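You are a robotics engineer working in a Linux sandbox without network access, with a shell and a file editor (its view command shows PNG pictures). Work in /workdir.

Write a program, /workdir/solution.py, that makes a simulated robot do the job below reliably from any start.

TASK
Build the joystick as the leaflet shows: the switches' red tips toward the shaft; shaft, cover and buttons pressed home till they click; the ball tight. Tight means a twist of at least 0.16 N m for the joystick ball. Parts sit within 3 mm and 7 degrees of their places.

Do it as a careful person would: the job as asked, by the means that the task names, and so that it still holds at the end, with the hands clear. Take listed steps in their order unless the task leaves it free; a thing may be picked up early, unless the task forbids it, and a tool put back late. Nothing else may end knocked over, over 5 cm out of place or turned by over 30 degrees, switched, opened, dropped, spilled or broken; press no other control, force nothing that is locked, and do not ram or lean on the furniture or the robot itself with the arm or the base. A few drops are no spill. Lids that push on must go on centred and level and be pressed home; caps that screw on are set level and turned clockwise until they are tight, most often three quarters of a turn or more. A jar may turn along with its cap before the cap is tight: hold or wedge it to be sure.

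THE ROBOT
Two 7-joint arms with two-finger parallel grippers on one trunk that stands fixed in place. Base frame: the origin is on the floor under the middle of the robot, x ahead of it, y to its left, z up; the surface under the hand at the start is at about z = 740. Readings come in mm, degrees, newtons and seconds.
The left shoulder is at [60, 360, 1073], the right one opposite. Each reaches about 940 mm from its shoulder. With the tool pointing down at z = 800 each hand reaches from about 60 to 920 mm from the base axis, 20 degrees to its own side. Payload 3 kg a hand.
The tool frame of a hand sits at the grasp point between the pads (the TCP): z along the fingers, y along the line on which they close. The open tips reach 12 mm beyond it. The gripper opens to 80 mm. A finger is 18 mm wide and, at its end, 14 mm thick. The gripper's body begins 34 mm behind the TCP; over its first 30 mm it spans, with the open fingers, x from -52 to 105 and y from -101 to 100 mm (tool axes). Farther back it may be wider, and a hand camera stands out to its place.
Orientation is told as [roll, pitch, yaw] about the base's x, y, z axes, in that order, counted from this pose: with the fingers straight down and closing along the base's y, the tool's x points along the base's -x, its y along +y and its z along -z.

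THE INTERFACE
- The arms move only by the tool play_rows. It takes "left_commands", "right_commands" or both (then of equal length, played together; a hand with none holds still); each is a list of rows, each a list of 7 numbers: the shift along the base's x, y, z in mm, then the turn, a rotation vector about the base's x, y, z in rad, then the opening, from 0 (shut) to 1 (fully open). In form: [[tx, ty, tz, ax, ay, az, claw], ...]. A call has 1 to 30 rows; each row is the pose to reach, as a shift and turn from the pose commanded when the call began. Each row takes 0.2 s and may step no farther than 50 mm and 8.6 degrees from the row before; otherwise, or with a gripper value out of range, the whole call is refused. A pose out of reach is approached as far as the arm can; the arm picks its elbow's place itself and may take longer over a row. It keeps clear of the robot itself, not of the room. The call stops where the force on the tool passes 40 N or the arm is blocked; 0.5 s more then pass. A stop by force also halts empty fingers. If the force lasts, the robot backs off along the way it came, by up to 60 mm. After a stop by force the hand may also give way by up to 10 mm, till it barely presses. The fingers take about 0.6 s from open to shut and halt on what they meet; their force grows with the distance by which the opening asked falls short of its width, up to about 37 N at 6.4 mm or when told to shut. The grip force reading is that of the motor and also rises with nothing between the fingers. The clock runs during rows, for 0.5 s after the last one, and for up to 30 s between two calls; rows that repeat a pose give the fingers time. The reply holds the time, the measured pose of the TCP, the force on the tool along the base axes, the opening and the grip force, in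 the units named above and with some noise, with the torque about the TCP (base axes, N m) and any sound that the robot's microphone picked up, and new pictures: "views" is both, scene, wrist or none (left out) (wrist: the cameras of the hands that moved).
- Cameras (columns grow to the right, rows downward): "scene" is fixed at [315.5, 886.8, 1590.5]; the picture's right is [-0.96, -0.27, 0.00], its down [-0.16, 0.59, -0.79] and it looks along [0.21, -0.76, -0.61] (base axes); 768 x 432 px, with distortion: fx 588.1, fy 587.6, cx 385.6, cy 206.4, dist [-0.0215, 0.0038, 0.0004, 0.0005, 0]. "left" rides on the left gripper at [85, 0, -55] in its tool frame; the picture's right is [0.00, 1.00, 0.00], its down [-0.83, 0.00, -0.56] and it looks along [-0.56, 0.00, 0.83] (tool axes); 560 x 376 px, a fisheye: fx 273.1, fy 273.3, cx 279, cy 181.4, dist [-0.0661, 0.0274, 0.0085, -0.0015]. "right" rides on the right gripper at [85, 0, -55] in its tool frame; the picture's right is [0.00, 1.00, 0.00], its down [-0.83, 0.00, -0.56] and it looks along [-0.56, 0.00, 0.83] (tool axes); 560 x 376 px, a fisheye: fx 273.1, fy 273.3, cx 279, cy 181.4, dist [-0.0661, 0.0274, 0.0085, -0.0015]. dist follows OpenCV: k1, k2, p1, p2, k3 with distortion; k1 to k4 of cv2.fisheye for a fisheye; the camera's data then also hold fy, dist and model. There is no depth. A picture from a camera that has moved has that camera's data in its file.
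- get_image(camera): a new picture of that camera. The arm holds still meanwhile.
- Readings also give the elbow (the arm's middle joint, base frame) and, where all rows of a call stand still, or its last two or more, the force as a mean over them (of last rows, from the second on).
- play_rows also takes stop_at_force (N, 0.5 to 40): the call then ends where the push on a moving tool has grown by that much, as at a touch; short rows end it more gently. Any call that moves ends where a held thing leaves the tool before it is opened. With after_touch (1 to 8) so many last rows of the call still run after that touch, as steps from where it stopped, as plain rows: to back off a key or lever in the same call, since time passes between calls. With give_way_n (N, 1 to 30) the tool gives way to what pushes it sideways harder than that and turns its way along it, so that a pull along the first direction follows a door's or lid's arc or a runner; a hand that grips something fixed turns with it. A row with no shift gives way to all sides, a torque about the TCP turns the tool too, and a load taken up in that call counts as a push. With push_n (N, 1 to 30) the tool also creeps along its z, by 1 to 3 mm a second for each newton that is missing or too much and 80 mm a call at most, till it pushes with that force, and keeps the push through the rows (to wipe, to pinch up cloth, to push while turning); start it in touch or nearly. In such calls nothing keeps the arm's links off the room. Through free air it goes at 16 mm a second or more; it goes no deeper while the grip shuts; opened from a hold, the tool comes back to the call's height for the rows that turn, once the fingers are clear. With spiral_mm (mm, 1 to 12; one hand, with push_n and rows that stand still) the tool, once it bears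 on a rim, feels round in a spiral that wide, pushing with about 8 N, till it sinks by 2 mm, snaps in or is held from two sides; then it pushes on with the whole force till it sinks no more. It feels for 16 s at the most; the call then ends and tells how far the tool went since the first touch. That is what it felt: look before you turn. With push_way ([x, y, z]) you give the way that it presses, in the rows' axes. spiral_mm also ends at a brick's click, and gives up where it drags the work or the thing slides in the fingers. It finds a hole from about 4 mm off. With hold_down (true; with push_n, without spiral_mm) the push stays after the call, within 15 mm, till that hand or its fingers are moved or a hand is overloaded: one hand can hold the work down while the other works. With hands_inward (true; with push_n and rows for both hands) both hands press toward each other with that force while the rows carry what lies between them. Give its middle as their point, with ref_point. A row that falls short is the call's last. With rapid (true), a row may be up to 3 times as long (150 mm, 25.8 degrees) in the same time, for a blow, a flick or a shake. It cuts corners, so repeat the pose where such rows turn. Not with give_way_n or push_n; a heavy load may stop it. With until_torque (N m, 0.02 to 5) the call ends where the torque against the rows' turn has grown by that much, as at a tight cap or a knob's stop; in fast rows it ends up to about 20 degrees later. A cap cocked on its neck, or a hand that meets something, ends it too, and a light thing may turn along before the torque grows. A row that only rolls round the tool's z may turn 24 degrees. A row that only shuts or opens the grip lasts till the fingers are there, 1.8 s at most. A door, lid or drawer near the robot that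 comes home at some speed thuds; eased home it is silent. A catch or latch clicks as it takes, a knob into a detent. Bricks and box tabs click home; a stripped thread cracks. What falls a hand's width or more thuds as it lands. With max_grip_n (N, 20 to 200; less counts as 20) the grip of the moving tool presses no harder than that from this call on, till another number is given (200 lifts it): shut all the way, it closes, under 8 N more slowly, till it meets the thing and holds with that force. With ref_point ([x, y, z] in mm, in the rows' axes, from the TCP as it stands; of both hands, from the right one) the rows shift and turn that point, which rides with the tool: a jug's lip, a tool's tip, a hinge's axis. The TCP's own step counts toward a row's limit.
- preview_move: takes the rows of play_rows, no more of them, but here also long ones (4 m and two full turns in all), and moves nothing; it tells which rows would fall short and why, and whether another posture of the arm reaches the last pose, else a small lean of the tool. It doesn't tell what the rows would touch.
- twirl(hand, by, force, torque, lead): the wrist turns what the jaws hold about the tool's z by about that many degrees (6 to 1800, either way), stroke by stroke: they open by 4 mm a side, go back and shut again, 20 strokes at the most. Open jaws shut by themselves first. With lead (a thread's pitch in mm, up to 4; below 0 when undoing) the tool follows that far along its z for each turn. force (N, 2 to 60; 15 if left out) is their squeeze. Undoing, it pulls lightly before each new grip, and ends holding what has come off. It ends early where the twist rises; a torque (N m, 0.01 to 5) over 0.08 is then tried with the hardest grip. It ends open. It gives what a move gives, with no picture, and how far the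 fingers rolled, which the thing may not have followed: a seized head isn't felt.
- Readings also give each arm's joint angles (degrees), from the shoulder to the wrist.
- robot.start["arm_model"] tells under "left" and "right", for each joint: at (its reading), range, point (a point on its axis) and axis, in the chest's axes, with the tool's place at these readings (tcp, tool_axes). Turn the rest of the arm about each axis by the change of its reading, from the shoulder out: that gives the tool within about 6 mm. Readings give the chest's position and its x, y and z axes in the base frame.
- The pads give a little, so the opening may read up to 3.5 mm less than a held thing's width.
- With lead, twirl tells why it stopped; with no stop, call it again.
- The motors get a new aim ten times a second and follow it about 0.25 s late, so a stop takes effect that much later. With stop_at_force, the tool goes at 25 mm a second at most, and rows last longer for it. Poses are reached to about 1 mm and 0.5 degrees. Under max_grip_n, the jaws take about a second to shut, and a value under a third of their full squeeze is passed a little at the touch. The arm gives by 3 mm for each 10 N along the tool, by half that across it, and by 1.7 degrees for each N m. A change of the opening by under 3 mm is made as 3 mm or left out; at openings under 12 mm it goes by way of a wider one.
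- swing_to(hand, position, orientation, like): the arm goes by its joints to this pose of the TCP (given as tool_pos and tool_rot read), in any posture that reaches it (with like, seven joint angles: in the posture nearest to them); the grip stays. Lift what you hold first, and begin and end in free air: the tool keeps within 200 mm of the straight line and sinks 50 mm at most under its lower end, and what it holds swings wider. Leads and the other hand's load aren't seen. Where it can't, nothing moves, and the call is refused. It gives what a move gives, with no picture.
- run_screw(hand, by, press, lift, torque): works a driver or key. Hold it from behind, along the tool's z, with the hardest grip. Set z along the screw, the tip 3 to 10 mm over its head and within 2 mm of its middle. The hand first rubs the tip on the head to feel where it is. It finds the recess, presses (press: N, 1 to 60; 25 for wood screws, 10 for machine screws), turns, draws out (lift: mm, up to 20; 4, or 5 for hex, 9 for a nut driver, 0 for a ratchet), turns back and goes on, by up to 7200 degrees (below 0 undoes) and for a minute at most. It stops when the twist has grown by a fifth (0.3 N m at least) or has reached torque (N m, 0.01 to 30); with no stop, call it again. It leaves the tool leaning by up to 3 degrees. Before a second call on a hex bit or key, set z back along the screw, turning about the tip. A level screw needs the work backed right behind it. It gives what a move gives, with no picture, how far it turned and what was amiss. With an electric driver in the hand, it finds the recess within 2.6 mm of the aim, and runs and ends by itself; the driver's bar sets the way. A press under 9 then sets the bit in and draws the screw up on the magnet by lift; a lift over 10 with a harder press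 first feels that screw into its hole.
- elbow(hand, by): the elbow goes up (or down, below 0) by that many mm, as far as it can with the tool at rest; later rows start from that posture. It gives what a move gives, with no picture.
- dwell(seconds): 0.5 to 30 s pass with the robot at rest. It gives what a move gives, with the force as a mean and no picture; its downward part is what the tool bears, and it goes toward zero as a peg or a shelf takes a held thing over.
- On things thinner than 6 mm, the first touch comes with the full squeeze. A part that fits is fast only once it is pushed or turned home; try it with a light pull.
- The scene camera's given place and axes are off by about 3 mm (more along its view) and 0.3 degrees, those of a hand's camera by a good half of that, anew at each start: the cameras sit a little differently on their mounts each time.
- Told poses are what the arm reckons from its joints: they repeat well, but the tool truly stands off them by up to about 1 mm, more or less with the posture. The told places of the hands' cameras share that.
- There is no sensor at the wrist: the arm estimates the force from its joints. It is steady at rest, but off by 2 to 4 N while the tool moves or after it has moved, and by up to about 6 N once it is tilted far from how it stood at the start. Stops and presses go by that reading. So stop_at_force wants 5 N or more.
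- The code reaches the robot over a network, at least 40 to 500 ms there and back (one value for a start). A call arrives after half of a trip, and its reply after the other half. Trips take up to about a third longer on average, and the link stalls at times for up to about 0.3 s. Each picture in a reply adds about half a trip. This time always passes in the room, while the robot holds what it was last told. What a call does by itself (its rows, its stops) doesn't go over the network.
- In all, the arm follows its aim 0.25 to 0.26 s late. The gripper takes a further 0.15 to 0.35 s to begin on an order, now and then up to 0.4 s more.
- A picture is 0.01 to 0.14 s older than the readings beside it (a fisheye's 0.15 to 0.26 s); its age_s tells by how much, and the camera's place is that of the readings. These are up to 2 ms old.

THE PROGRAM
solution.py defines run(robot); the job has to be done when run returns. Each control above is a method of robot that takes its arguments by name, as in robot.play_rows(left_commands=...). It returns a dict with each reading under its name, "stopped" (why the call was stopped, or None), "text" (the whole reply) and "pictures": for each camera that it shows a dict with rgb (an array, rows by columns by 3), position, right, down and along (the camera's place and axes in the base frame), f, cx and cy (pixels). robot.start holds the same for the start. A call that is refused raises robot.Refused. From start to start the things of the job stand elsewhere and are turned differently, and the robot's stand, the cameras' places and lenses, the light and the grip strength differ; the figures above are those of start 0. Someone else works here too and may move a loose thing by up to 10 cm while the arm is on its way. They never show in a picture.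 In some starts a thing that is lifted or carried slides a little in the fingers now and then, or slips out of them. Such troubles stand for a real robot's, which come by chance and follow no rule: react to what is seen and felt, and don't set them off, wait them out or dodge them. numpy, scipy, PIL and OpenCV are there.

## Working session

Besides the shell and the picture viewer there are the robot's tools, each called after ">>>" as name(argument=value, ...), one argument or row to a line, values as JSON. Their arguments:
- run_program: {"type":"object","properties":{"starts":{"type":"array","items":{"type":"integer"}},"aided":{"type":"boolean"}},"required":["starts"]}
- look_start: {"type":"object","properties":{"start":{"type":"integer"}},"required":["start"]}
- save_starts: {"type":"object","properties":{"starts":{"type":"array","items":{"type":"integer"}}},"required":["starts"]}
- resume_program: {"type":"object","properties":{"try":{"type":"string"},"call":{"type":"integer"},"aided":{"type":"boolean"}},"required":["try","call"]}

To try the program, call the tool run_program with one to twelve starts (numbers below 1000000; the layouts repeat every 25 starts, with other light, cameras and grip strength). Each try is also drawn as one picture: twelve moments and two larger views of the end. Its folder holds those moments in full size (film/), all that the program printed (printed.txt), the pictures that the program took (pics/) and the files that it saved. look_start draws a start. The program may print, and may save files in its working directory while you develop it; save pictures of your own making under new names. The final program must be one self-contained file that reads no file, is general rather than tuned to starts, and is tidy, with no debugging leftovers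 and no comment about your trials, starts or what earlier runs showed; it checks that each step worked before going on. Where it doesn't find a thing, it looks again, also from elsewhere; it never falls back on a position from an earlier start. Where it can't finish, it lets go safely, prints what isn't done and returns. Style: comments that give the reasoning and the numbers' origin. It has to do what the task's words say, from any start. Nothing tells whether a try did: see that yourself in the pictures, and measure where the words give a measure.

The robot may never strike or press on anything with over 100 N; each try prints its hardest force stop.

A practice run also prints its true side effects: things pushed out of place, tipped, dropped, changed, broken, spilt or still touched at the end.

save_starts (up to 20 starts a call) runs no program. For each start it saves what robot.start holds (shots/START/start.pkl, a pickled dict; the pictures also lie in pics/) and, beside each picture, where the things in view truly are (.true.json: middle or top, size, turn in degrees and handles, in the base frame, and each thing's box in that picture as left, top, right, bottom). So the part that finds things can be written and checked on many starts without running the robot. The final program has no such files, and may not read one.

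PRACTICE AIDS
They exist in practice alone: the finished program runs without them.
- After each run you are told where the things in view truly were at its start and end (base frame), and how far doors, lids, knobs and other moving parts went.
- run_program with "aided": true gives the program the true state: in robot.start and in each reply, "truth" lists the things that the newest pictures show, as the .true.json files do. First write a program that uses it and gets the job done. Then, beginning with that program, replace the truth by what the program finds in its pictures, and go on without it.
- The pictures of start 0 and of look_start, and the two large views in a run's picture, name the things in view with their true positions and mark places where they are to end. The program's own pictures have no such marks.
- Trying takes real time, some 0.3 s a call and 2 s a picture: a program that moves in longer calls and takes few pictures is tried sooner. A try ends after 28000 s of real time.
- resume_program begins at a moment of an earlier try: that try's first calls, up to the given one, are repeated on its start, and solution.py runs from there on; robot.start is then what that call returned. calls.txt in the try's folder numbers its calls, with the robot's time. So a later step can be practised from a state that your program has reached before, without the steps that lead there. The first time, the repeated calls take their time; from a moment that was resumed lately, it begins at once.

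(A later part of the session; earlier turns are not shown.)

View /workdir/m.png

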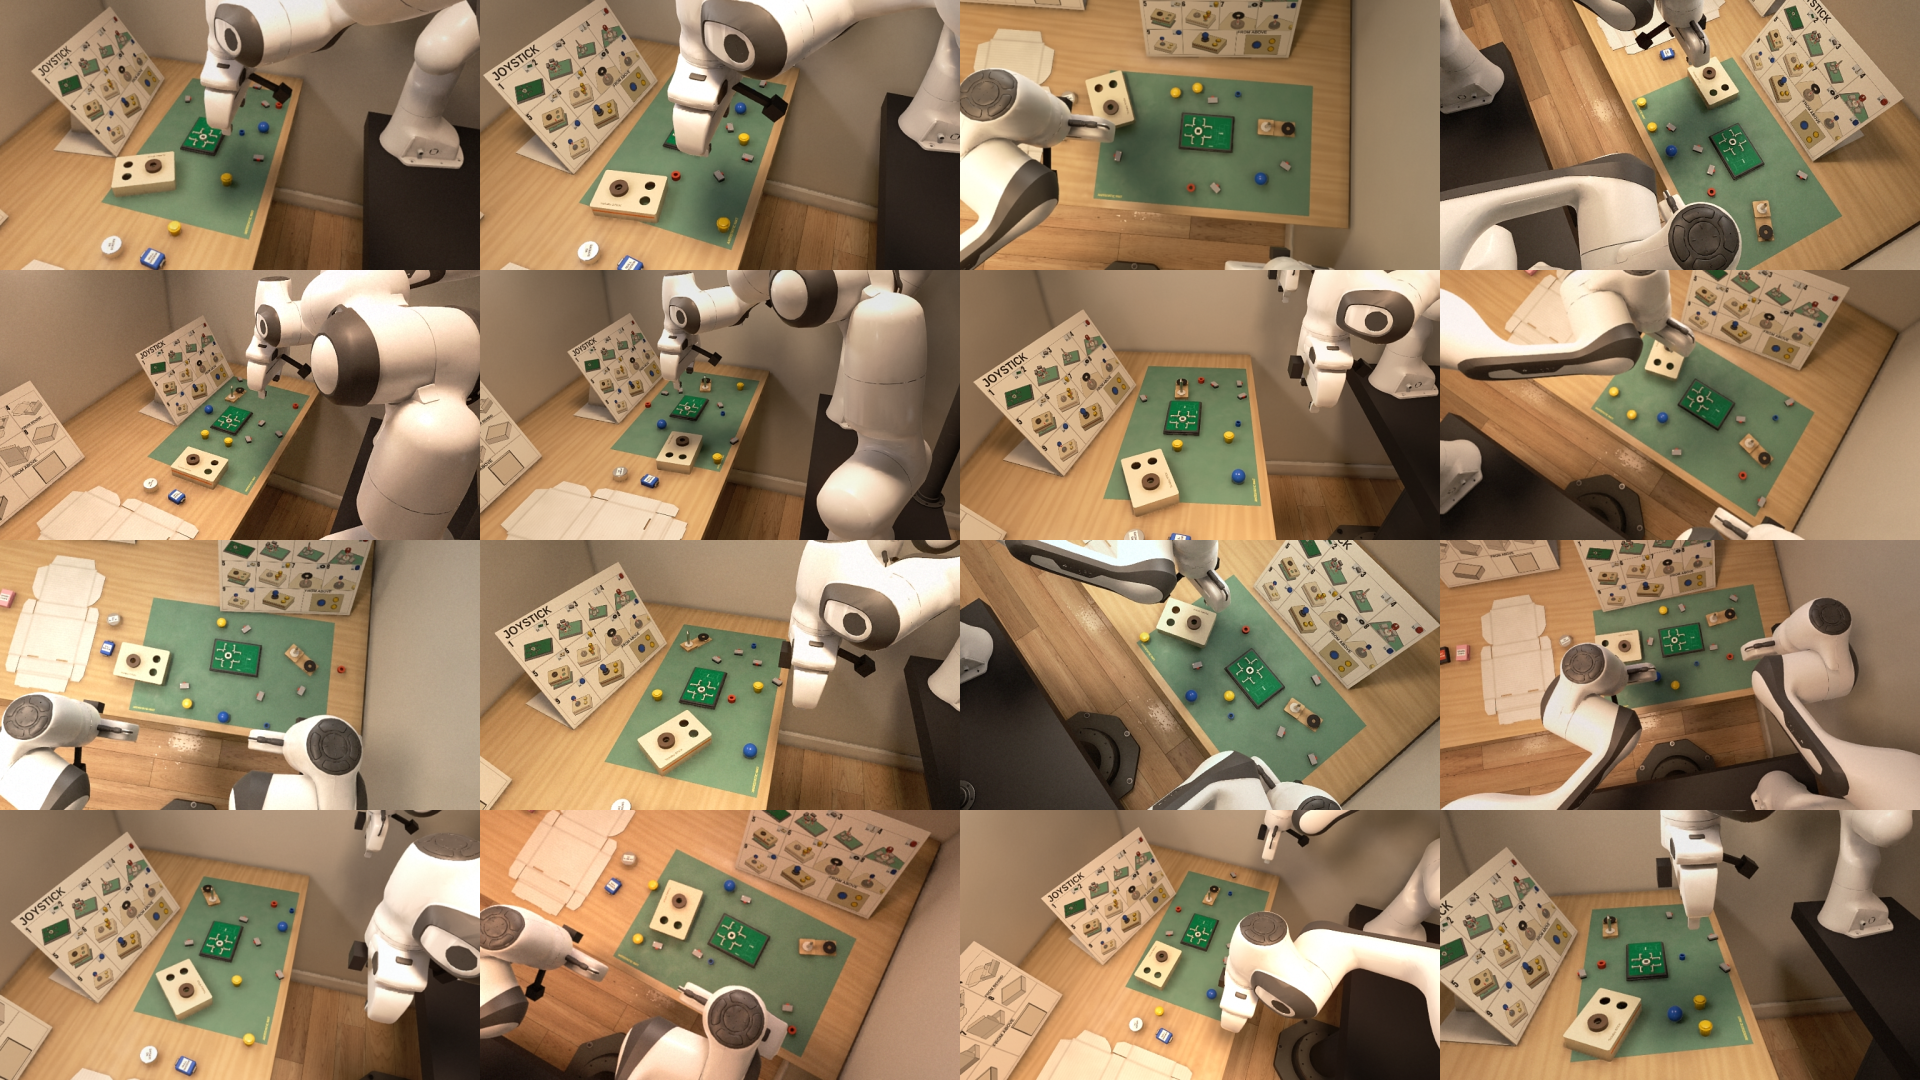

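```bash
mkdir -p /workdir/dev; cd /workdir; cat > dev/lib0.py <<'E'
import numpy as np, cv2, pickle
from scipy.spatial.transform import Rotation as Rot
R0=np.diag([-1.,1.,-1.])
def rpy2R(r): return Rot.from_euler('xyz',r,degrees=True).as_matrix()@R0
def ori(yaw=0,pitch=0,roll=0): return rpy2R([roll,pitch,yaw])
CAM=np.array([85.,0,-55]); ALONG=np.array([-0.562,0,0.827])
class Arm:
    def __init__(s,robot,side,log):
        s.robot=robot; s.side=side; s.log=log; s.claw=1.0; s.take(robot.start)
        s.claw=min(1,s.w/80)
    def take(s,r):
        s.r=r; s.p=np.array(r[s.side+'_tool_pos']); s.R=rpy2R(r[s.side+'_tool_rot']); s.w=r[s.side+'_width']; s.F=np.array(r[s.side+'_contact_force'])
        return r
    def play(s,rows,**k):
        k.setdefault('views','none')
        r=s.take(s.robot.play_rows(**{s.side+'_commands':[[float(v) for v in x] for x in rows]},**k))
        print(s.side,'t',r['clock'],'p',s.p,'rot',r[s.side+'_tool_rot'],'w',s.w,r[s.side+'_finger_force'],'F',s.F,'M',r[s.side+'_moment'],r['stopped'],[l for l in r['text'].split('\n') if not l.startswith(('left_','right_','clock','chest'))])
        return r
    def go(s,p=None,R=None,claw=None,step=40,**k):
        p=s.p if p is None else np.array(p,float); R=s.R if R is None else R
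        if claw is not None: s.claw=claw
        while True:
            d=p-s.p; rv=Rot.from_matrix(R@s.R.T).as_rotvec()
            n=int(max(1,np.ceil(np.linalg.norm(d)/step),np.ceil(np.degrees(np.linalg.norm(rv))/8)))
            m=min(n,30)
            r=s.play([[*(d*i/n),*(rv*i/n),s.claw] for i in range(1,m+1)],**k)
            if m==n or r['stopped']: return r
    def shot(s,name):
        r=s.robot.get_image(camera=s.side); p=r['pictures'][s.side]
        s.log.append((name,p,{k:v for k,v in r.items() if k!='pictures'}))
        cv2.imwrite(f'x_{name}.png',p['rgb'][...,::-1])
        pickle.dump(s.log,open('log.pkl','wb'))
        return p
    def look(s,target,dist,yaw=0,pitch=0,roll=0):
        R=ori(yaw,pitch,roll); c=np.array(target)-dist*(R@ALONG)
        return s.go(c-R@CAM,R)
E
cat dev/lib0.py > solution.py; cat >> solution.py <<'E'
def run(robot):
    log=[]; L=Arm(robot,'left',log); A=Arm(robot,'right',log)
    L.go([500,250,1050])
    c=np.array([927,-233,873.]); u=np.array([-0.292,-0.956,0]); v=np.array([0.956*0.574,-0.292*0.574,0.819])
    A.look(c,330,-17,-21); A.shot('all')
    for j,b in enumerate([70,-20,-95]):
        for i,a in enumerate([-150,-50,50,150]):
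            a=a*(1 if j%2==0 else -1)
            A.look(c+a*u+b*v,150,-17,-21 if j<2 else -12); A.shot(f'leaf{j}_{a}')
    A.go([600,-230,950],ori())
    A.look([680,-130,755],200,0,20);A.shot('base1')
    A.look([680,-130,755],150,0,0);A.shot('base2')
    A.look([680,-130,755],150,-90,0);A.shot('base3')
    A.go([600,-230,950],ori())
    A.look([681,-310,765],170,0,0);A.shot('shaft')
    A.go([600,-230,950],ori())
E
```

```text
(no output)
```

>>> run_program(
  starts=[20],
  aided=true,
)

```text
start 20: the program ran to its end; ended at 41 s after 38 calls; force stops 0; side effects: none; picture: runs/004_start20/film.png
truly, at the start (base frame, mm): micro switch middle [628.0, -329.0, 745.0], turned 86.0 degrees; micro switch middle [526.0, -16.0, 745.0], turned 70.0 degrees; micro switch middle [572.0, -320.0, 745.0], turned -13.0 degrees; micro switch middle [536.0, -377.0, 745.0], turned 129.0 degrees; centring bush middle [479.0, -21.0, 747.0], turned 94.0 degrees; dust washer middle [683.0, -361.0, 752.0], turned -88.0 degrees; shaft sleeve middle [525.0, -212.0, 746.0], turned 176.0 degrees; joystick shaft middle [681.0, -298.0, 777.0], turned -88.0 degrees; joystick cover middle [566.0, 112.0, 763.0], turned -111.0 degrees; fire button middle [562.0, -155.0, 754.0], turned 79.0 degrees; fire button middle [516.0, -80.0, 754.0], turned -64.0 degrees; joystick ball middle [815.0, 75.0, 756.0], turned -147.0 degrees; joystick base middle [680.0, -130.0, 750.0], turned -90.0 degrees; leaflet middle [927.0, -233.0, 873.0], turned -107.0 degrees; parts block middle [682.0, -329.0, 745.0], turned -88.0 degrees; blue adapter middle [650.0, 275.0, 748.0], turned -98.0 degrees
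truly, at the end (base frame, mm): micro switch middle [628.0, -329.0, 745.0], turned 86.0 degrees; micro switch middle [526.0, -16.0, 745.0], turned 70.0 degrees; micro switch middle [572.0, -320.0, 745.0], turned -13.0 degrees; micro switch middle [536.0, -377.0, 745.0], turned 129.0 degrees; centring bush middle [479.0, -21.0, 747.0], turned 94.0 degrees; dust washer middle [683.0, -361.0, 752.0], turned -88.0 degrees; shaft sleeve middle [525.0, -212.0, 746.0], turned 176.0 degrees; joystick shaft middle [681.0, -298.0, 777.0], turned -88.0 degrees; joystick cover middle [566.0, 112.0, 763.0], turned -111.0 degrees; fire button middle [562.0, -155.0, 754.0], turned 79.0 degrees; fire button middle [516.0, -80.0, 754.0], turned -64.0 degrees; joystick ball middle [815.0, 75.0, 756.0], turned -147.0 degrees; joystick base middle [680.0, -130.0, 750.0], turned -90.0 degrees; parts block middle [682.0, -329.0, 745.0], turned -88.0 degrees; white kit box right front ear middle [560.0, 352.0, 741.0], turned to -0.0 degrees (shut 90.0, open 0.0); blue adapter middle [650.0, 275.0, 748.0], turned -98.0 degrees
truly, parts that move: white kit box right front ear turns from 90 (shut) to 0 (open) degrees: -0 at the start, -0 to -0 on the way, -0 at the end; white kit box right side turns from 90 (shut) to 0 (open) degrees: 0 at the start, 0 to 0 on the way, 0 at the end; white kit box inner wall turns from 90 (shut) to 0 (open) degrees: 0 at the start, 0 to 0 on the way, 0 at the end
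ight t 18.8 p [ 906.5 -174.9  920.8] rot [0.0, -21.1, -17.1] w 80.0 0.1 F [-0.1 -2.  -2. ] M [0.16, -0.11, 0.02] None ['right hand out of reach, approached as far as the arm can: row 1 (row 1: the arm is stretched; short by 35.0 mm and 0.0 degrees)', "right joints allow a turn about the tool's z of: [90.0, -250.0]"]
right t 19.8 p [ 904.9 -171.3  919.2] rot [-0.1, -20.7, -17.0] w 80.0 0.0 F [-0.1 -1.5 -1.6] M [0.11, -0.09, -0.05] None ['right hand out of reach, approached as far as the arm can: row 1 (row 1: the arm is stretched; short by 25.0 mm and 2.0 degrees)', "right joints allow a turn about the tool's z of: [90.0, -250.0]"]
right t 21.0 p [ 876.2 -165.1  862.4] rot [0.0, -11.9, -17.1] w 80.0 0.0 F [ 0.5 -1.3  0. ] M [0.14, 0.1, 0.03] None ["right joints allow a turn about the tool's z of: [90.0, -250.0]"]
right t 22.4 p [ 846.9 -260.8  862.8] rot [0.2, -12.1, -16.9] w 80.0 0.0 F [-1.9 -0.5  0.7] M [0.09, -0.32, -0.13] None ["right joints allow a turn about the tool's z of: [100.0, -260.0]"]
right t 24.6 p [ 818.8 -355.3  863. ] rot [0.1, -12.0, -16.9] w 80.0 0.0 F [-0.9 -1.5 -1. ] M [0.12, -0.15, 0.02] None ["right joints allow a turn about the tool's z of: [120.0, -250.0]"]
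right t 26.8 p [ 599.7 -231.1  949.9] rot [-0.2, -0.2, -0.1] w 80.0 0.0 F [-0.6 -0.2 -0.5] M [-0.01, -0.09, -0.1] None ["right joints allow a turn about the tool's z of: [100.0, -230.0]"]
right t 29.2 p [ 691.9 -130.8  868.7] rot [0.1, 20.4, 0.0] w 80.0 0.1 F [ 0.9  0.5 -0.8] M [-0.08, 0.23, -0.27] None ["right joints allow a turn about the tool's z of: [110.0, -250.0]"]
right t 31.4 p [ 680.6 -129.7  823.6] rot [-0.3, -0.1, -0.2] w 80.0 0.1 F [0.9 0.3 0.5] M [-0.16, 0.06, -0.1] None ["right joints allow a turn about the tool's z of: [130.0, -260.0]"]
right t 34.6 p [ 680.6 -130.2  823.9] rot [0.0, 0.2, -90.3] w 80.0 0.0 F [ 0.  -0.8 -1.9] M [0.01, 0.04, -0.13] None ["right joints allow a turn about the tool's z of: [40.0, -350.0]"]
right t 37.8 p [ 599.6 -230.2  949.6] rot [0.4, -0.5, 0.6] w 80.0 0.0 F [ 1.   0.  -1.4] M [-0.03, 0.3, 0.02] None ["right joints allow a turn about the tool's z of: [110.0, -230.0]"]
right t 39.2 p [ 669.8 -310.   851.5] rot [-0.1, 0.4, 0.1] w 80.0 0.2 F [ 0.3 -0.4  0. ] M [-0.05, 0.07, -0.09] None ["right joints allow a turn about the tool's z of: [150.0, -250.0]"]
right t 40.9 p [ 600.6 -229.5  949.4] rot [-0.1, -0.1, 0.0] w 80.0 0.0 F [-0.3  0.2 -0.1] M [0.08, 0.03, -0.14] None ["right joints allow a turn about the tool's z of: [100.0, -230.0]"]
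```

```bash
cd /workdir; ls runs/004_start20 runs/004_start20/*/ | head -80; head -c 2500 runs/004_start20/printed.txt; head -20 runs/004_start20/calls.txt; cat > dev/mont.py <<'E'
import sys,cv2,numpy as np
def mont(files,cols,out='/workdir/m.png',scale=1,crop=None):
    ims=[]
    for f in files:
        im=cv2.imread(f) if isinstance(f,str) else f
        if crop: im=im[crop[1]:crop[3],crop[0]:crop[2]]
        if scale!=1: im=cv2.resize(im,None,fx=scale,fy=scale,interpolation=cv2.INTER_CUBIC if scale>1 else cv2.INTER_AREA)
        im=im.copy()
        if isinstance(f,str): cv2.putText(im,f.split('/')[-1],(4,14),0,0.45,(255,0,255),1)
        ims.append(im)
    h=max(i.shape[0] for i in ims); w=max(i.shape[1] for i in ims)
    ims=[cv2.copyMakeBorder(i,0,h-i.shape[0],0,w-i.shape[1],0) for i in ims]
    while len(ims)%cols: ims.append(np.zeros_like(ims[0]))
    cv2.imwrite(out,np.vstack([np.hstack(ims[i:i+cols]) for i in range(0,len(ims),cols)]))
if __name__=='__main__':
    mont(sys.argv[3:],int(sys.argv[1]),scale=float(sys.argv[2]))
E
```

```text
runs/004_start20:
calls.txt
film
film.png
log.pkl
pics
printed.txt
solution.py
x_all.png
x_base1.png
x_base2.png
x_base3.png
x_leaf0_-150.png
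x_leaf0_-50.png
x_leaf0_150.png
x_leaf0_50.png
x_leaf1_-150.png
x_leaf1_-50.png
x_leaf1_150.png
x_leaf1_50.png
x_leaf2_-150.png
x_leaf2_-50.png
x_leaf2_150.png
x_leaf2_50.png
x_shaft.png

runs/004_start20/film/:
00_0s.png
01_6s.png
02_6s.png
03_11s.png
04_18s.png
05_18s.png
06_25s.png
07_25s.png
08_31s.png
09_38s.png
10_38s.png
11_41s.png

runs/004_start20/pics/:
000_left.json
000_left.png
000_right.json
000_right.png
000_scene.json
000_scene.png
004_right.json
004_right.png
006_right.json
006_right.png
008_right.json
008_right.png
011_right.json
011_right.png
013_right.json
013_right.png
015_right.json
015_right.png
017_right.json
017_right.png
020_right.json
020_right.png
022_right.json
022_right.png
024_right.json
024_right.png
026_right.json
026_right.png
028_right.json
028_right.png
031_right.json
031_right.png
034_right.json
034_right.png
037_right.json
037_right.png
039_right.json
039_right.png
043_right.json
left t 2.4 p [ 499.8  250.1 1050.1] rot [0.0, -0.1, -0.2] w 80.0 0.1 F [ 0.4  1.3 -1.4] M [-0.15, 0.03, 0.05] None ["left joints allow a turn about the tool's z of: [230.0, -110.0]"]
right t 5.7 p [ 762.3 -183.9 1040.2] rot [0.2, -21.1, -17.1] w 80.0 0.0 F [ 0.   0.5 -1.3] M [-0.23, 0.0, -0.2] None ["right joints allow a turn about the tool's z of: [80.0, -270.0]"]
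right t 7.9 p [ 885.8 -134.3 1015.5] rot [-0.2, -20.9, -16.9] w 80.0 0.0 F [-0.9 -1.9 -0.4] M [0.04, -0.06, -0.01] None ['right hand out of reach, approached as far as the arm can: row 4 (row 4: the arm is stretched; short by 5.0 mm and 0.0 degrees)', "right joints allow a turn about the tool's z of: [80.0, -250.0]"]
right t 9.1 p [ 886.6 -136.1 1014.2] rot [-0.2, -21.0, -16.9] w 80.0 0.2 F [-0.9 -1.  -0.6] M [0.06, -0.15, -0.24] None ['right hand out of reach, approached as far as the arm can: row 1 (row 1: the arm is stretched; short by 29.0 mm and 0.0 degrees)', "right joints allow a turn about the tool's z of: [80.0, -250.0]"]
right t 11.5 p [ 917.9 -257.   998.6] rot [-0.1, -21.0, -16.9] w 80.0 0.0 F [-1.1 -0.8 -1.3] M [0.07, -0.26, -0.12] None ['right hand out of reach, approached as far as the arm can: row 4 (row 4: the arm is stretched; short by 30.0 mm and 0.0 degrees)', "right joints allow a turn about the tool's z of: [90.0, -240.0]"]
right t 13.2 p [ 898.7 -380.2  994.6] rot [0.4, -20.9, -17.0] w 80.0 0.1 F [ 0.1 -0.9 -1.3] M [0.01, -0.08, 0.01] None ["right joints allow a turn about the tool's z of: [110.0, -240.0]"]
right t 14.8 p [ 849.5 -367.2  921.5] rot [-0.3, -21.2, -17.0] w 80.0 0.0 F [ 0.4 -1.2  0.2] M [0.04, -0.09, 0.06] None ["right joints allow a turn about the tool's z of: [120.0, -250.0]"]
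right t 16.2 p [ 877.9 -270.6  921.3] rot [0.2, -20.8, -17.2] w 80.0 0.1 F [-1.  -0.1  0.1] M [0.01, 0.01, -0.02] None ["right joints allow a turn about the tool's z of: [100.0, -260.0]"]
right t 17.8 p [ 906.5 -174.8  920.8] rot [-0.1, -21.0, -17.0] w 80.0 0.0 F [ 0.  -1.7 -2. ] M [0.08, -0.07, 0.06] None ["right joints allow a turn about the tool's z of: [40.0, -40.0]"]
right t 18.8 p [ 906.5 -174.9  920.8] rot [0.0, -21.1, -17.1] w 80.0 0.1 F [-0.1 -2.  -2. ] M [0.16, -0.11, 0.02] None ['right hand out of reach, approached as far as the arm can: row 1 (row 1: the arm is stretched; short by 35.0 mm and 0.0 degrees)', "right joints allow a turn about the tool's z of: [90.0, -250.0]"]
right t 19.8 p [ 904.9 -171.3  919.2] rot [-0.1, -20.7, -17.0] w 80.0 0.0 F [-0.1 -1.5 -1.6] M [0.11,1 2.4 s play_rows
2 5.7 s play_rows
3 5.8 s get_image
4 7.9 s play_rows
5 8.0 s get_image
6 9.1 s play_rows
7 9.2 s get_image
8 11.5 s play_rows
9 11.6 s get_image
10 13.2 s play_rows
11 13.4 s get_image
12 14.8 s play_rows
13 14.9 s get_image
14 16.2 s play_rows
15 16.3 s get_image
16 17.8 s play_rows
17 17.9 s get_image
18 18.8 s play_rows
19 18.9 s get_image
20 19.8 s play_rows
```

```bash
cd /workdir; R=runs/004_start20; python3 dev/mont.py 3 1.15 $R/x_all.png $R/x_leaf0_-150.png $R/x_leaf0_50.png $R/x_leaf0_150.png $R/x_leaf1_-50.png $R/x_leaf1_50.png $R/x_leaf1_150.png $R/x_leaf2_-50.png $R/x_leaf2_150.png
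```

```text
(no output)
```

View /workdir/m.png

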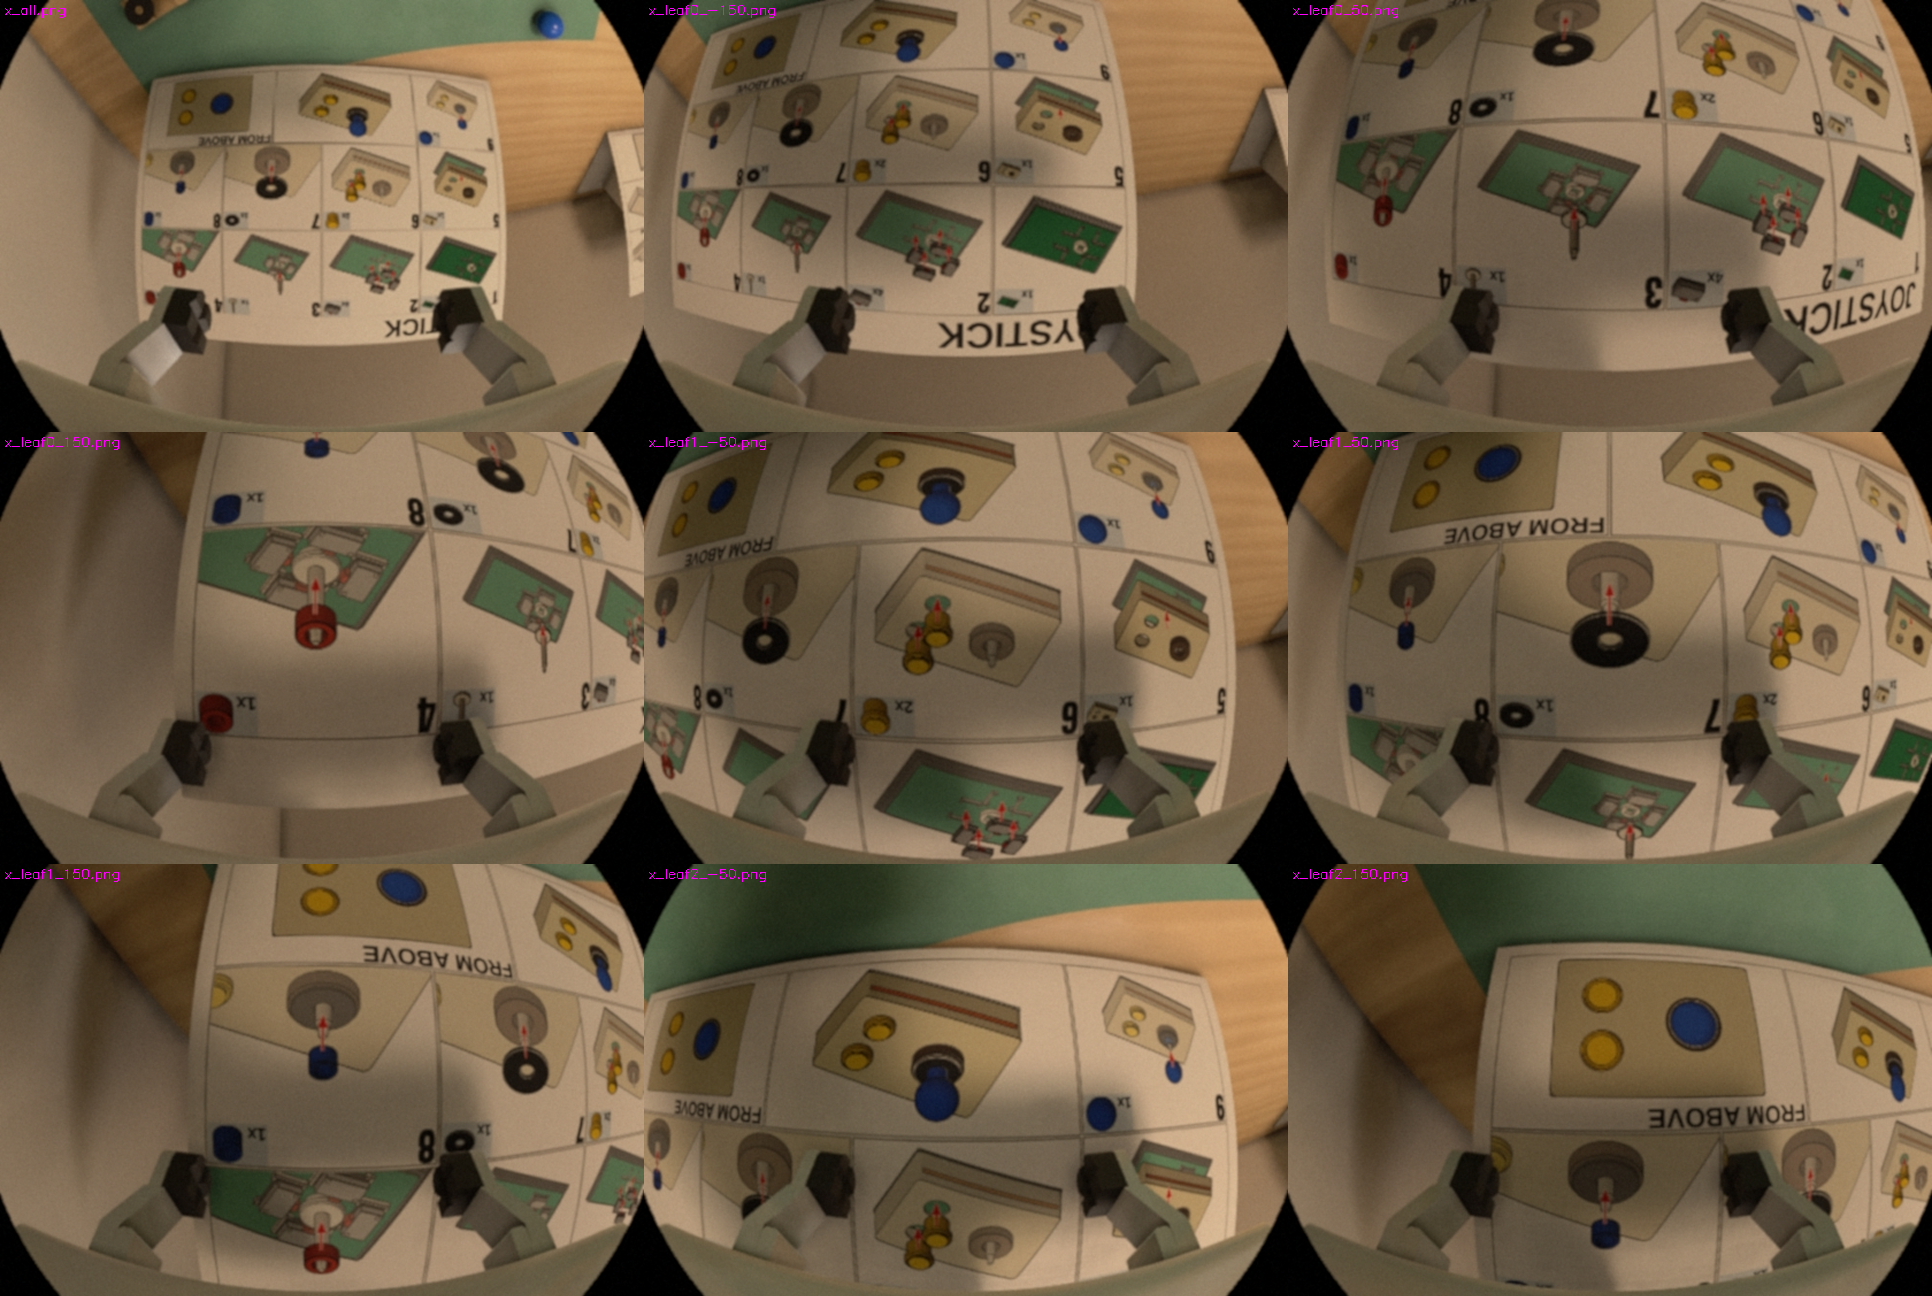

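```bash
cd /workdir; R=runs/004_start20; python3 dev/mont.py 2 1.7 $R/x_base1.png $R/x_base2.png $R/x_base3.png $R/x_shaft.png
```

```text
(no output)
```

View /workdir/m.png

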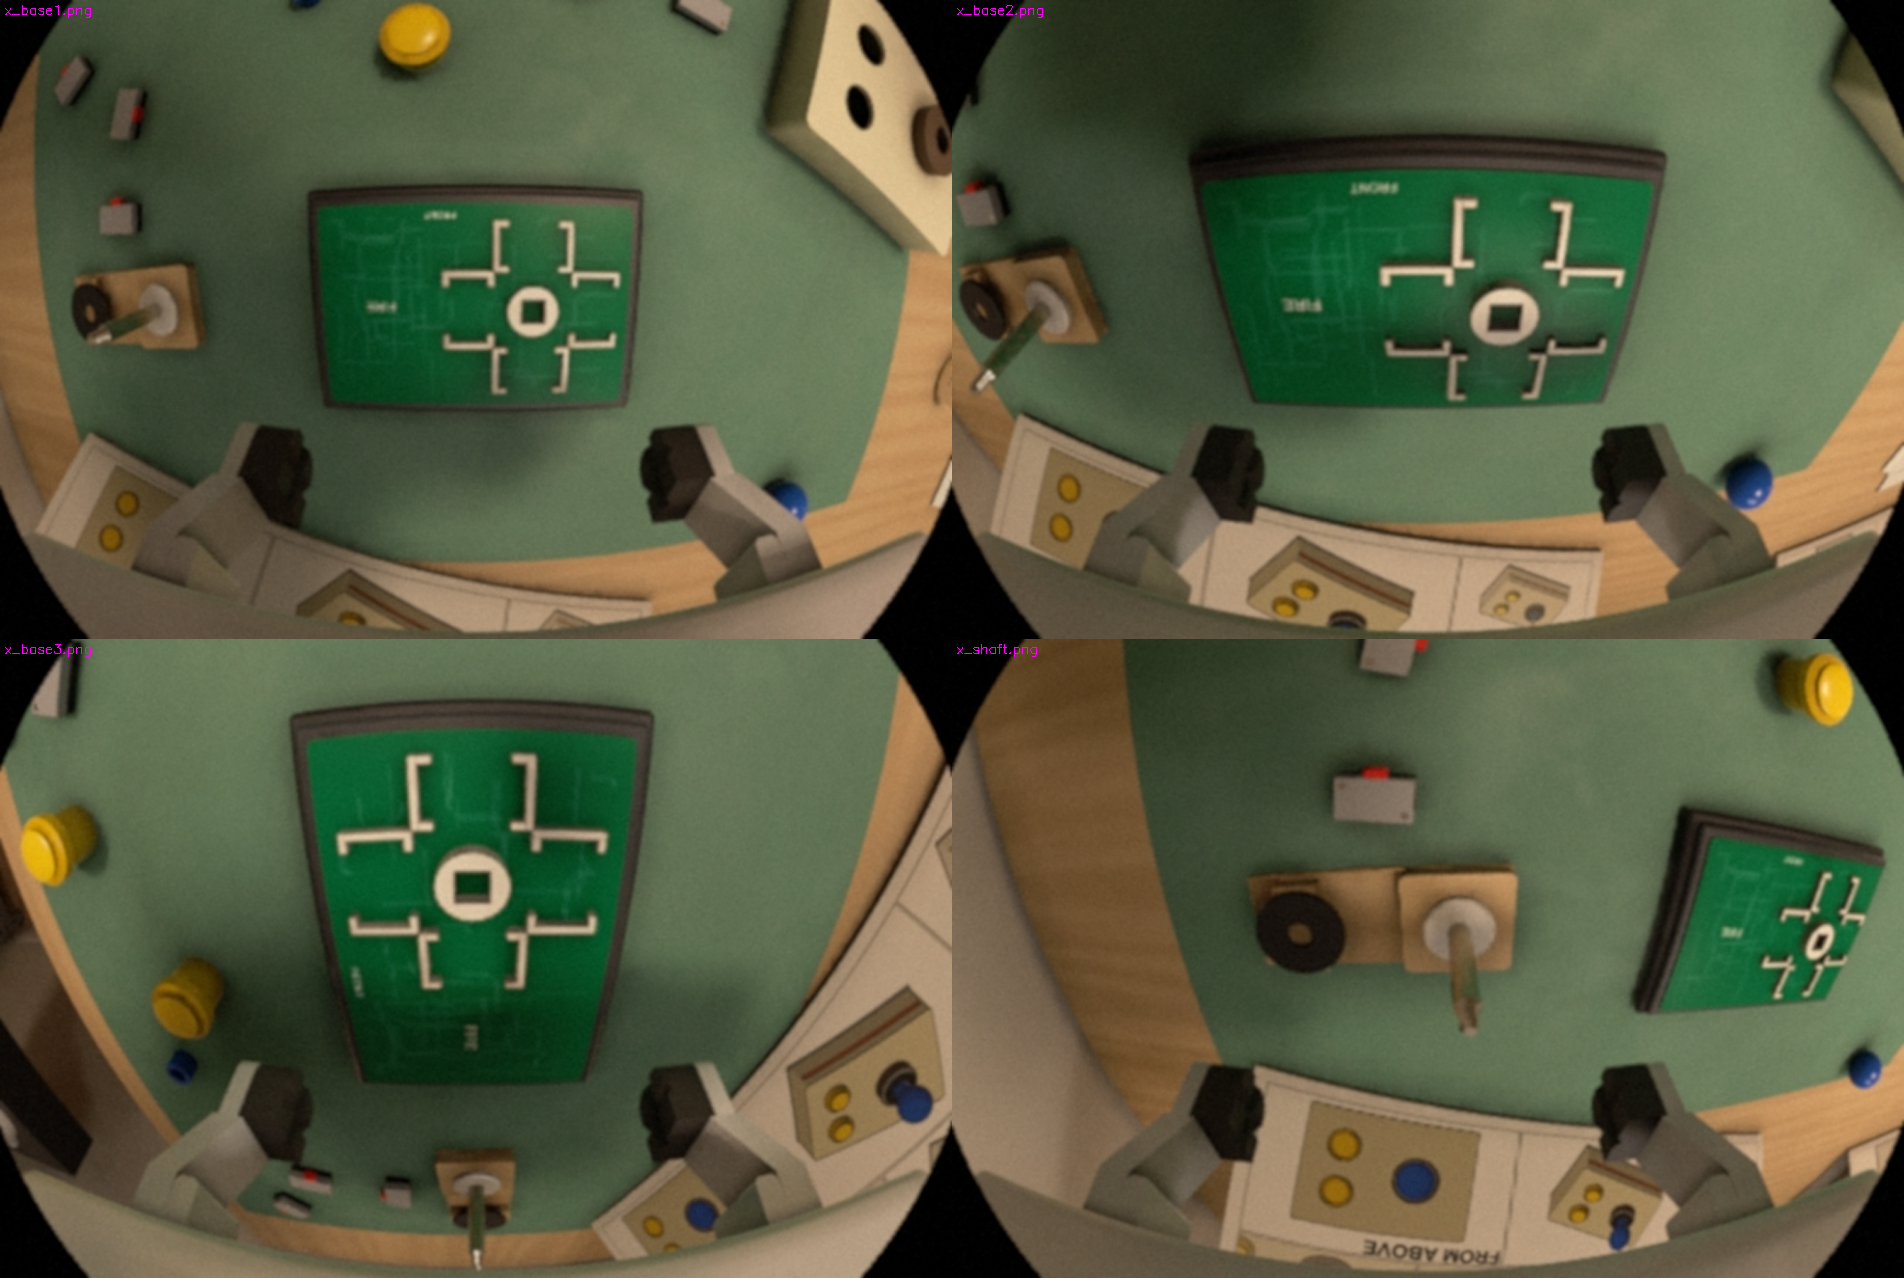

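```bash
cd /workdir; cat dev/lib0.py > solution.py; cat >> solution.py <<'E'
import builtins
def run(robot):
    f=open('log.txt','w')
    global print
    print=lambda *a: builtins.print(*a,file=f,flush=True)
    log=[]; L=Arm(robot,'left',log); A=Arm(robot,'right',log)
    L.go([450,330,1050])
    c=np.array([630,-130+30,755.])
    A.go([560,-130,950],ori())
    for yaw,pitch,dist in [(-90,0,150),(-90,30,150),(-45,15,200),(0,0,140),(0,34,160),(45,0,170),(90,0,150),(90,34,160),(135,20,150),(180,0,160),(180,30,180)]:
        A.look(c,dist,yaw,pitch); A.go(); A.shot(f'base_{yaw}_{pitch}')
    A.go([600,-130,900],ori(90))
    A.go([560,-130,900],ori(0))
    for name,t,ds in [('sw',[498,-168,746],[(43,0,125),(43,34,135),(133,-10,135),(-47,-10,135)]),('sleeve',[535,-407,746],[(0,0,125),(0,34,135),(0,-12,135)]),('shaft',[721,-264,775],[(-18,0,150),(-18,-20,160),(72,-20,160),(72,30,170)]),('washer',[702,-324,752],[(72,0,185),(-18,-10,175),(-18,30,185)]),('bush',[774,-78,747],[(20,0,125),(20,20,140),(20,-12,135)]),('button',[605,16,754],[(20,0,130),(20,34,145),(20,-15,145)])]:
        for yaw,pitch,dist in ds:
            A.go([A.p[0],A.p[1],max(A.p[2],850)])
            R=ori(yaw,pitch); p=np.array(t)-dist*(R@ALONG)-R@CAM
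            A.go([p[0],p[1],max(850,p[2])],R)
            A.go(p,R); A.go(); A.shot(f'{name}_{yaw}_{pitch}')
    A.go([A.p[0],A.p[1],900]);A.go([500,-400,1000],ori())
    for name,t,ds in [('ball',[562,214,756],[(0,0,140),(0,34,150),(0,-15,150)]),('cover',[757,111,775],[(-9,0,170),(-9,25,200),(-9,-20,200),(-99,0,170),(-99,-20,210)])]:
        for yaw,pitch,dist in ds:
            L.go([L.p[0],L.p[1],max(L.p[2],850)])
            R=ori(yaw,pitch); p=np.array(t)-dist*(R@ALONG)-R@CAM
            L.go([p[0],p[1],max(850,p[2])],R)
            L.go(p,R); L.go(); L.shot(f'{name}_{yaw}_{pitch}')
E
cat > dev/cam.py <<'E'
import numpy as np,cv2
from scipy.spatial.transform import Rotation as Rot
class Cam:
    def __init__(s,p,corr=None):
        s.rgb=p['rgb']; s.pos=np.array(p['position'],float)
        M=np.array([p['right'],p['down'],p['along']],float).T
        u,_,vt=np.linalg.svd(M); s.R=u@vt
        if corr is not None:
            s.pos=s.pos+s.R@corr[:3]; s.R=s.R@Rot.from_rotvec(corr[3:6]).as_matrix()
        s.f=np.array([p['f'],p['fy']]); s.c=np.array([p['cx'],p['cy']]); s.k=np.array(p['dist'],float); s.fish=p['model']=='fisheye'
    def proj(s,P):
        q=(np.asarray(P,float)-s.pos)@s.R
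        r=np.hypot(q[...,0],q[...,1])+1e-12
        if s.fish:
            t=np.arctan2(r,q[...,2]); t2=t*t
            d=t*(1+t2*(s.k[0]+t2*(s.k[1]+t2*(s.k[2]+t2*s.k[3]))))
            return q[...,:2]*(d/r)[...,None]*s.f+s.c
        x=q[...,0]/q[...,2]; y=q[...,1]/q[...,2]; r2=x*x+y*y; k=s.k
        g=1+r2*(k[0]+r2*(k[1]+r2*k[4]))
        return np.stack([x*g+2*k[2]*x*y+k[3]*(r2+2*x*x),y*g+k[2]*(r2+2*y*y)+2*k[3]*x*y],-1)*s.f+s.c
    def ray(s,uv):
        m=(np.asarray(uv,float)-s.c)/s.f; d=np.linalg.norm(m,axis=-1)+1e-12; t=d.copy()
        for _ in range(12):
            t2=t*t; t=d/(1+t2*(s.k[0]+t2*(s.k[1]+t2*(s.k[2]+t2*s.k[3]))))
        q=np.concatenate([m*(np.sin(t)/d)[...,None],np.cos(t)[...,None]],-1)
        return q@s.R.T
    def on(s,uv,z):
        r=s.ray(uv); return s.pos+r*((z-s.pos[2])/r[...,2])[...,None]
    def plane(s,o,u,v,a,b,res):
        A,B=np.meshgrid(np.arange(a[0],a[1],res),np.arange(b[0],b[1],res))
        uv=s.proj(np.array(o)+A[...,None]*np.array(u)+B[...,None]*np.array(v)).astype(np.float32)
        return cv2.remap(s.rgb,uv[...,0],uv[...,1],cv2.INTER_CUBIC)
E
```

```text
(no output)
```

>>> run_program(
  starts=[0],
)

```text
start 0: the program ran to its end; ended at 197 s after 179 calls; force stops 0; side effects: none; picture: runs/005_start0/film.png
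truly, at the start (base frame, mm): micro switch middle [641.0, -324.0, 745.0], turned 133.0 degrees; micro switch middle [498.0, -168.0, 745.0], turned -47.0 degrees; micro switch middle [612.0, 77.0, 745.0], turned -50.0 degrees; micro switch middle [747.0, -156.0, 745.0], turned 49.0 degrees; centring bush middle [774.0, -78.0, 747.0], turned -137.0 degrees; dust washer middle [702.0, -324.0, 752.0], turned -108.0 degrees; shaft sleeve middle [535.0, -407.0, 746.0], turned 177.0 degrees; joystick shaft middle [721.0, -264.0, 777.0], turned -108.0 degrees; joystick cover middle [757.0, 111.0, 763.0], turned 81.0 degrees; fire button middle [605.0, 16.0, 754.0], turned -77.0 degrees; fire button middle [536.0, 125.0, 754.0], turned 123.0 degrees; joystick ball middle [562.0, 214.0, 756.0], turned 61.0 degrees; blue adapter middle [600.0, 275.0, 748.0], turned -98.0 degrees; parts block middle [712.0, -294.0, 745.0], turned -108.0 degrees; screw tin middle [695.0, 275.0, 750.0], turned -70.0 degrees; joystick base middle [630.0, -130.0, 750.0], turned -90.0 degrees
truly, at the end (base frame, mm): micro switch middle [641.0, -324.0, 745.0], turned 133.0 degrees; micro switch middle [498.0, -168.0, 745.0], turned -47.0 degrees; micro switch middle [612.0, 77.0, 745.0], turned -50.0 degrees; micro switch middle [747.0, -156.0, 745.0], turned 49.0 degrees; centring bush middle [774.0, -78.0, 747.0], turned -137.0 degrees; dust washer middle [702.0, -324.0, 752.0], turned -108.0 degrees; shaft sleeve middle [535.0, -407.0, 746.0], turned 177.0 degrees; joystick shaft middle [721.0, -264.0, 777.0], turned -108.0 degrees; joystick cover middle [757.0, 111.0, 763.0], turned 81.0 degrees; fire button middle [605.0, 16.0, 754.0], turned -77.0 degrees; fire button middle [536.0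, 125.0, 754.0], turned 123.0 degrees; joystick ball middle [562.0, 214.0, 756.0], turned 61.0 degrees; screw tin middle [695.0, 275.0, 750.0], turned -70.0 degrees; white kit box right back ear middle [703.0, 352.0, 741.0], turned to 0.0 degrees (shut 90.0, open 0.0); white kit box right lid wing middle [797.0, 362.0, 741.0], turned to 0.0 degrees (shut 90.0, open 0.0); blue adapter middle [600.0, 275.0, 748.0], turned -98.0 degrees
truly, parts that move: white kit box right front ear turns from 90 (shut) to 0 (open) degrees: -0 at the start, -0 to -0 on the way, -0 at the end; white kit box inner wall turns from 90 (shut) to 0 (open) degrees: 0 at the start, 0 to 0 on the way, 0 at the end; white kit box wall top turns from 90 (shut) to 0 (open) degrees: -0 at the start, -0 to -0 on the way, -0 at the end; white kit box front wall turns from 90 (shut) to 0 (open) degrees: -0 at the start, -0 to -0 on the way, -0 at the end; white kit box right side turns from 90 (shut) to 0 (open) degrees: 0 at the start, 0 to 0 on the way, 0 at the end; white kit box right back ear turns from 90 (shut) to 0 (open) degrees: 0 at the start, 0 to 0 on the way, 0 at the end; white kit box right lid wing turns from 90 (shut) to 0 (open) degrees: 0 at the start, 0 to 0 on the way, 0 at the end
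```

```bash
cd /workdir; R=runs/005_start0; grep -c reach $R/log.txt; python3 - <<'E'
import sys; sys.path.insert(0,'dev')
from mont import mont
import glob,pickle,cv2
log=pickle.load(open('runs/005_start0/log.pkl','rb'))
fs=[f'runs/005_start0/x_{n}.png' for n,_,_ in log if not n.startswith(('base','cover'))]
mont(fs,6,scale=2,crop=(200,110,360,260))
E
```

```text
6
```

View /workdir/m.png

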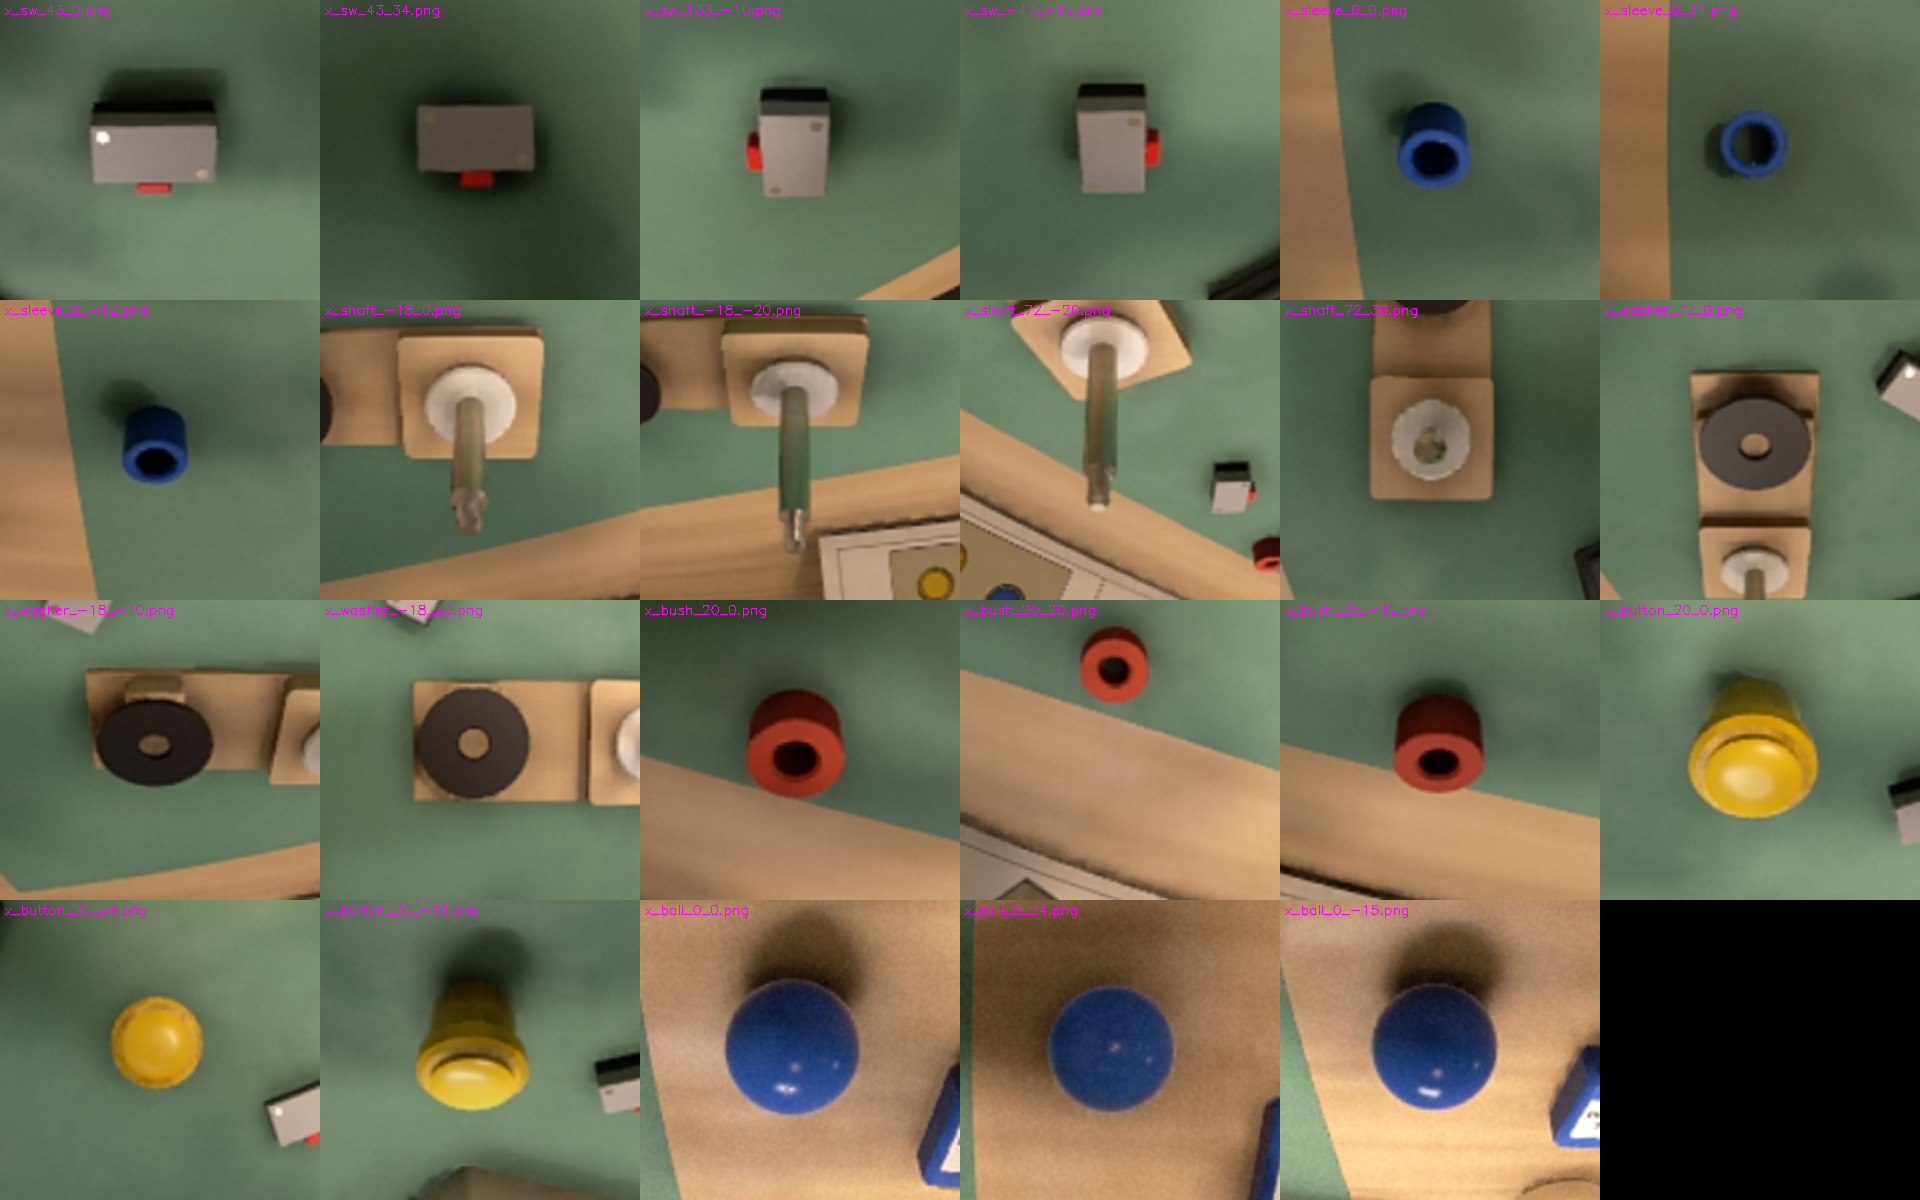

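```bash
cd /workdir; python3 - <<'E'
import sys; sys.path.insert(0,'dev')
from mont import mont
from cam import *
import glob,pickle,cv2
log=pickle.load(open('runs/005_start0/log.pkl','rb'))
fs=[f'runs/005_start0/x_{n}.png' for n,_,_ in log if n.startswith(('cover'))]
mont(fs+['runs/005_start0/x_base_0_0.png'],3,scale=1.5,crop=(70,30,490,330))
ims=[]
for n,p,r in log:
    if n.startswith('base'):
        c=Cam(p); im=c.plane([630,-130,756],[0,1,0],[1,0,0],(-25,85),(-60,60),0.25)[...,::-1].copy()
        for k in range(-20,90,10): cv2.line(im,((k+25)*4,0),((k+25)*4,8),(255,255,0))
        for k in range(-60,60,10): cv2.line(im,(0,(k+60)*4),(8,(k+60)*4),(255,255,0))
        cv2.putText(im,n,(10,25),0,0.5,(255,0,255)); ims.append(im)
mont(ims[:8],4,out='m2.png')
E
```

```text
(no output)
```

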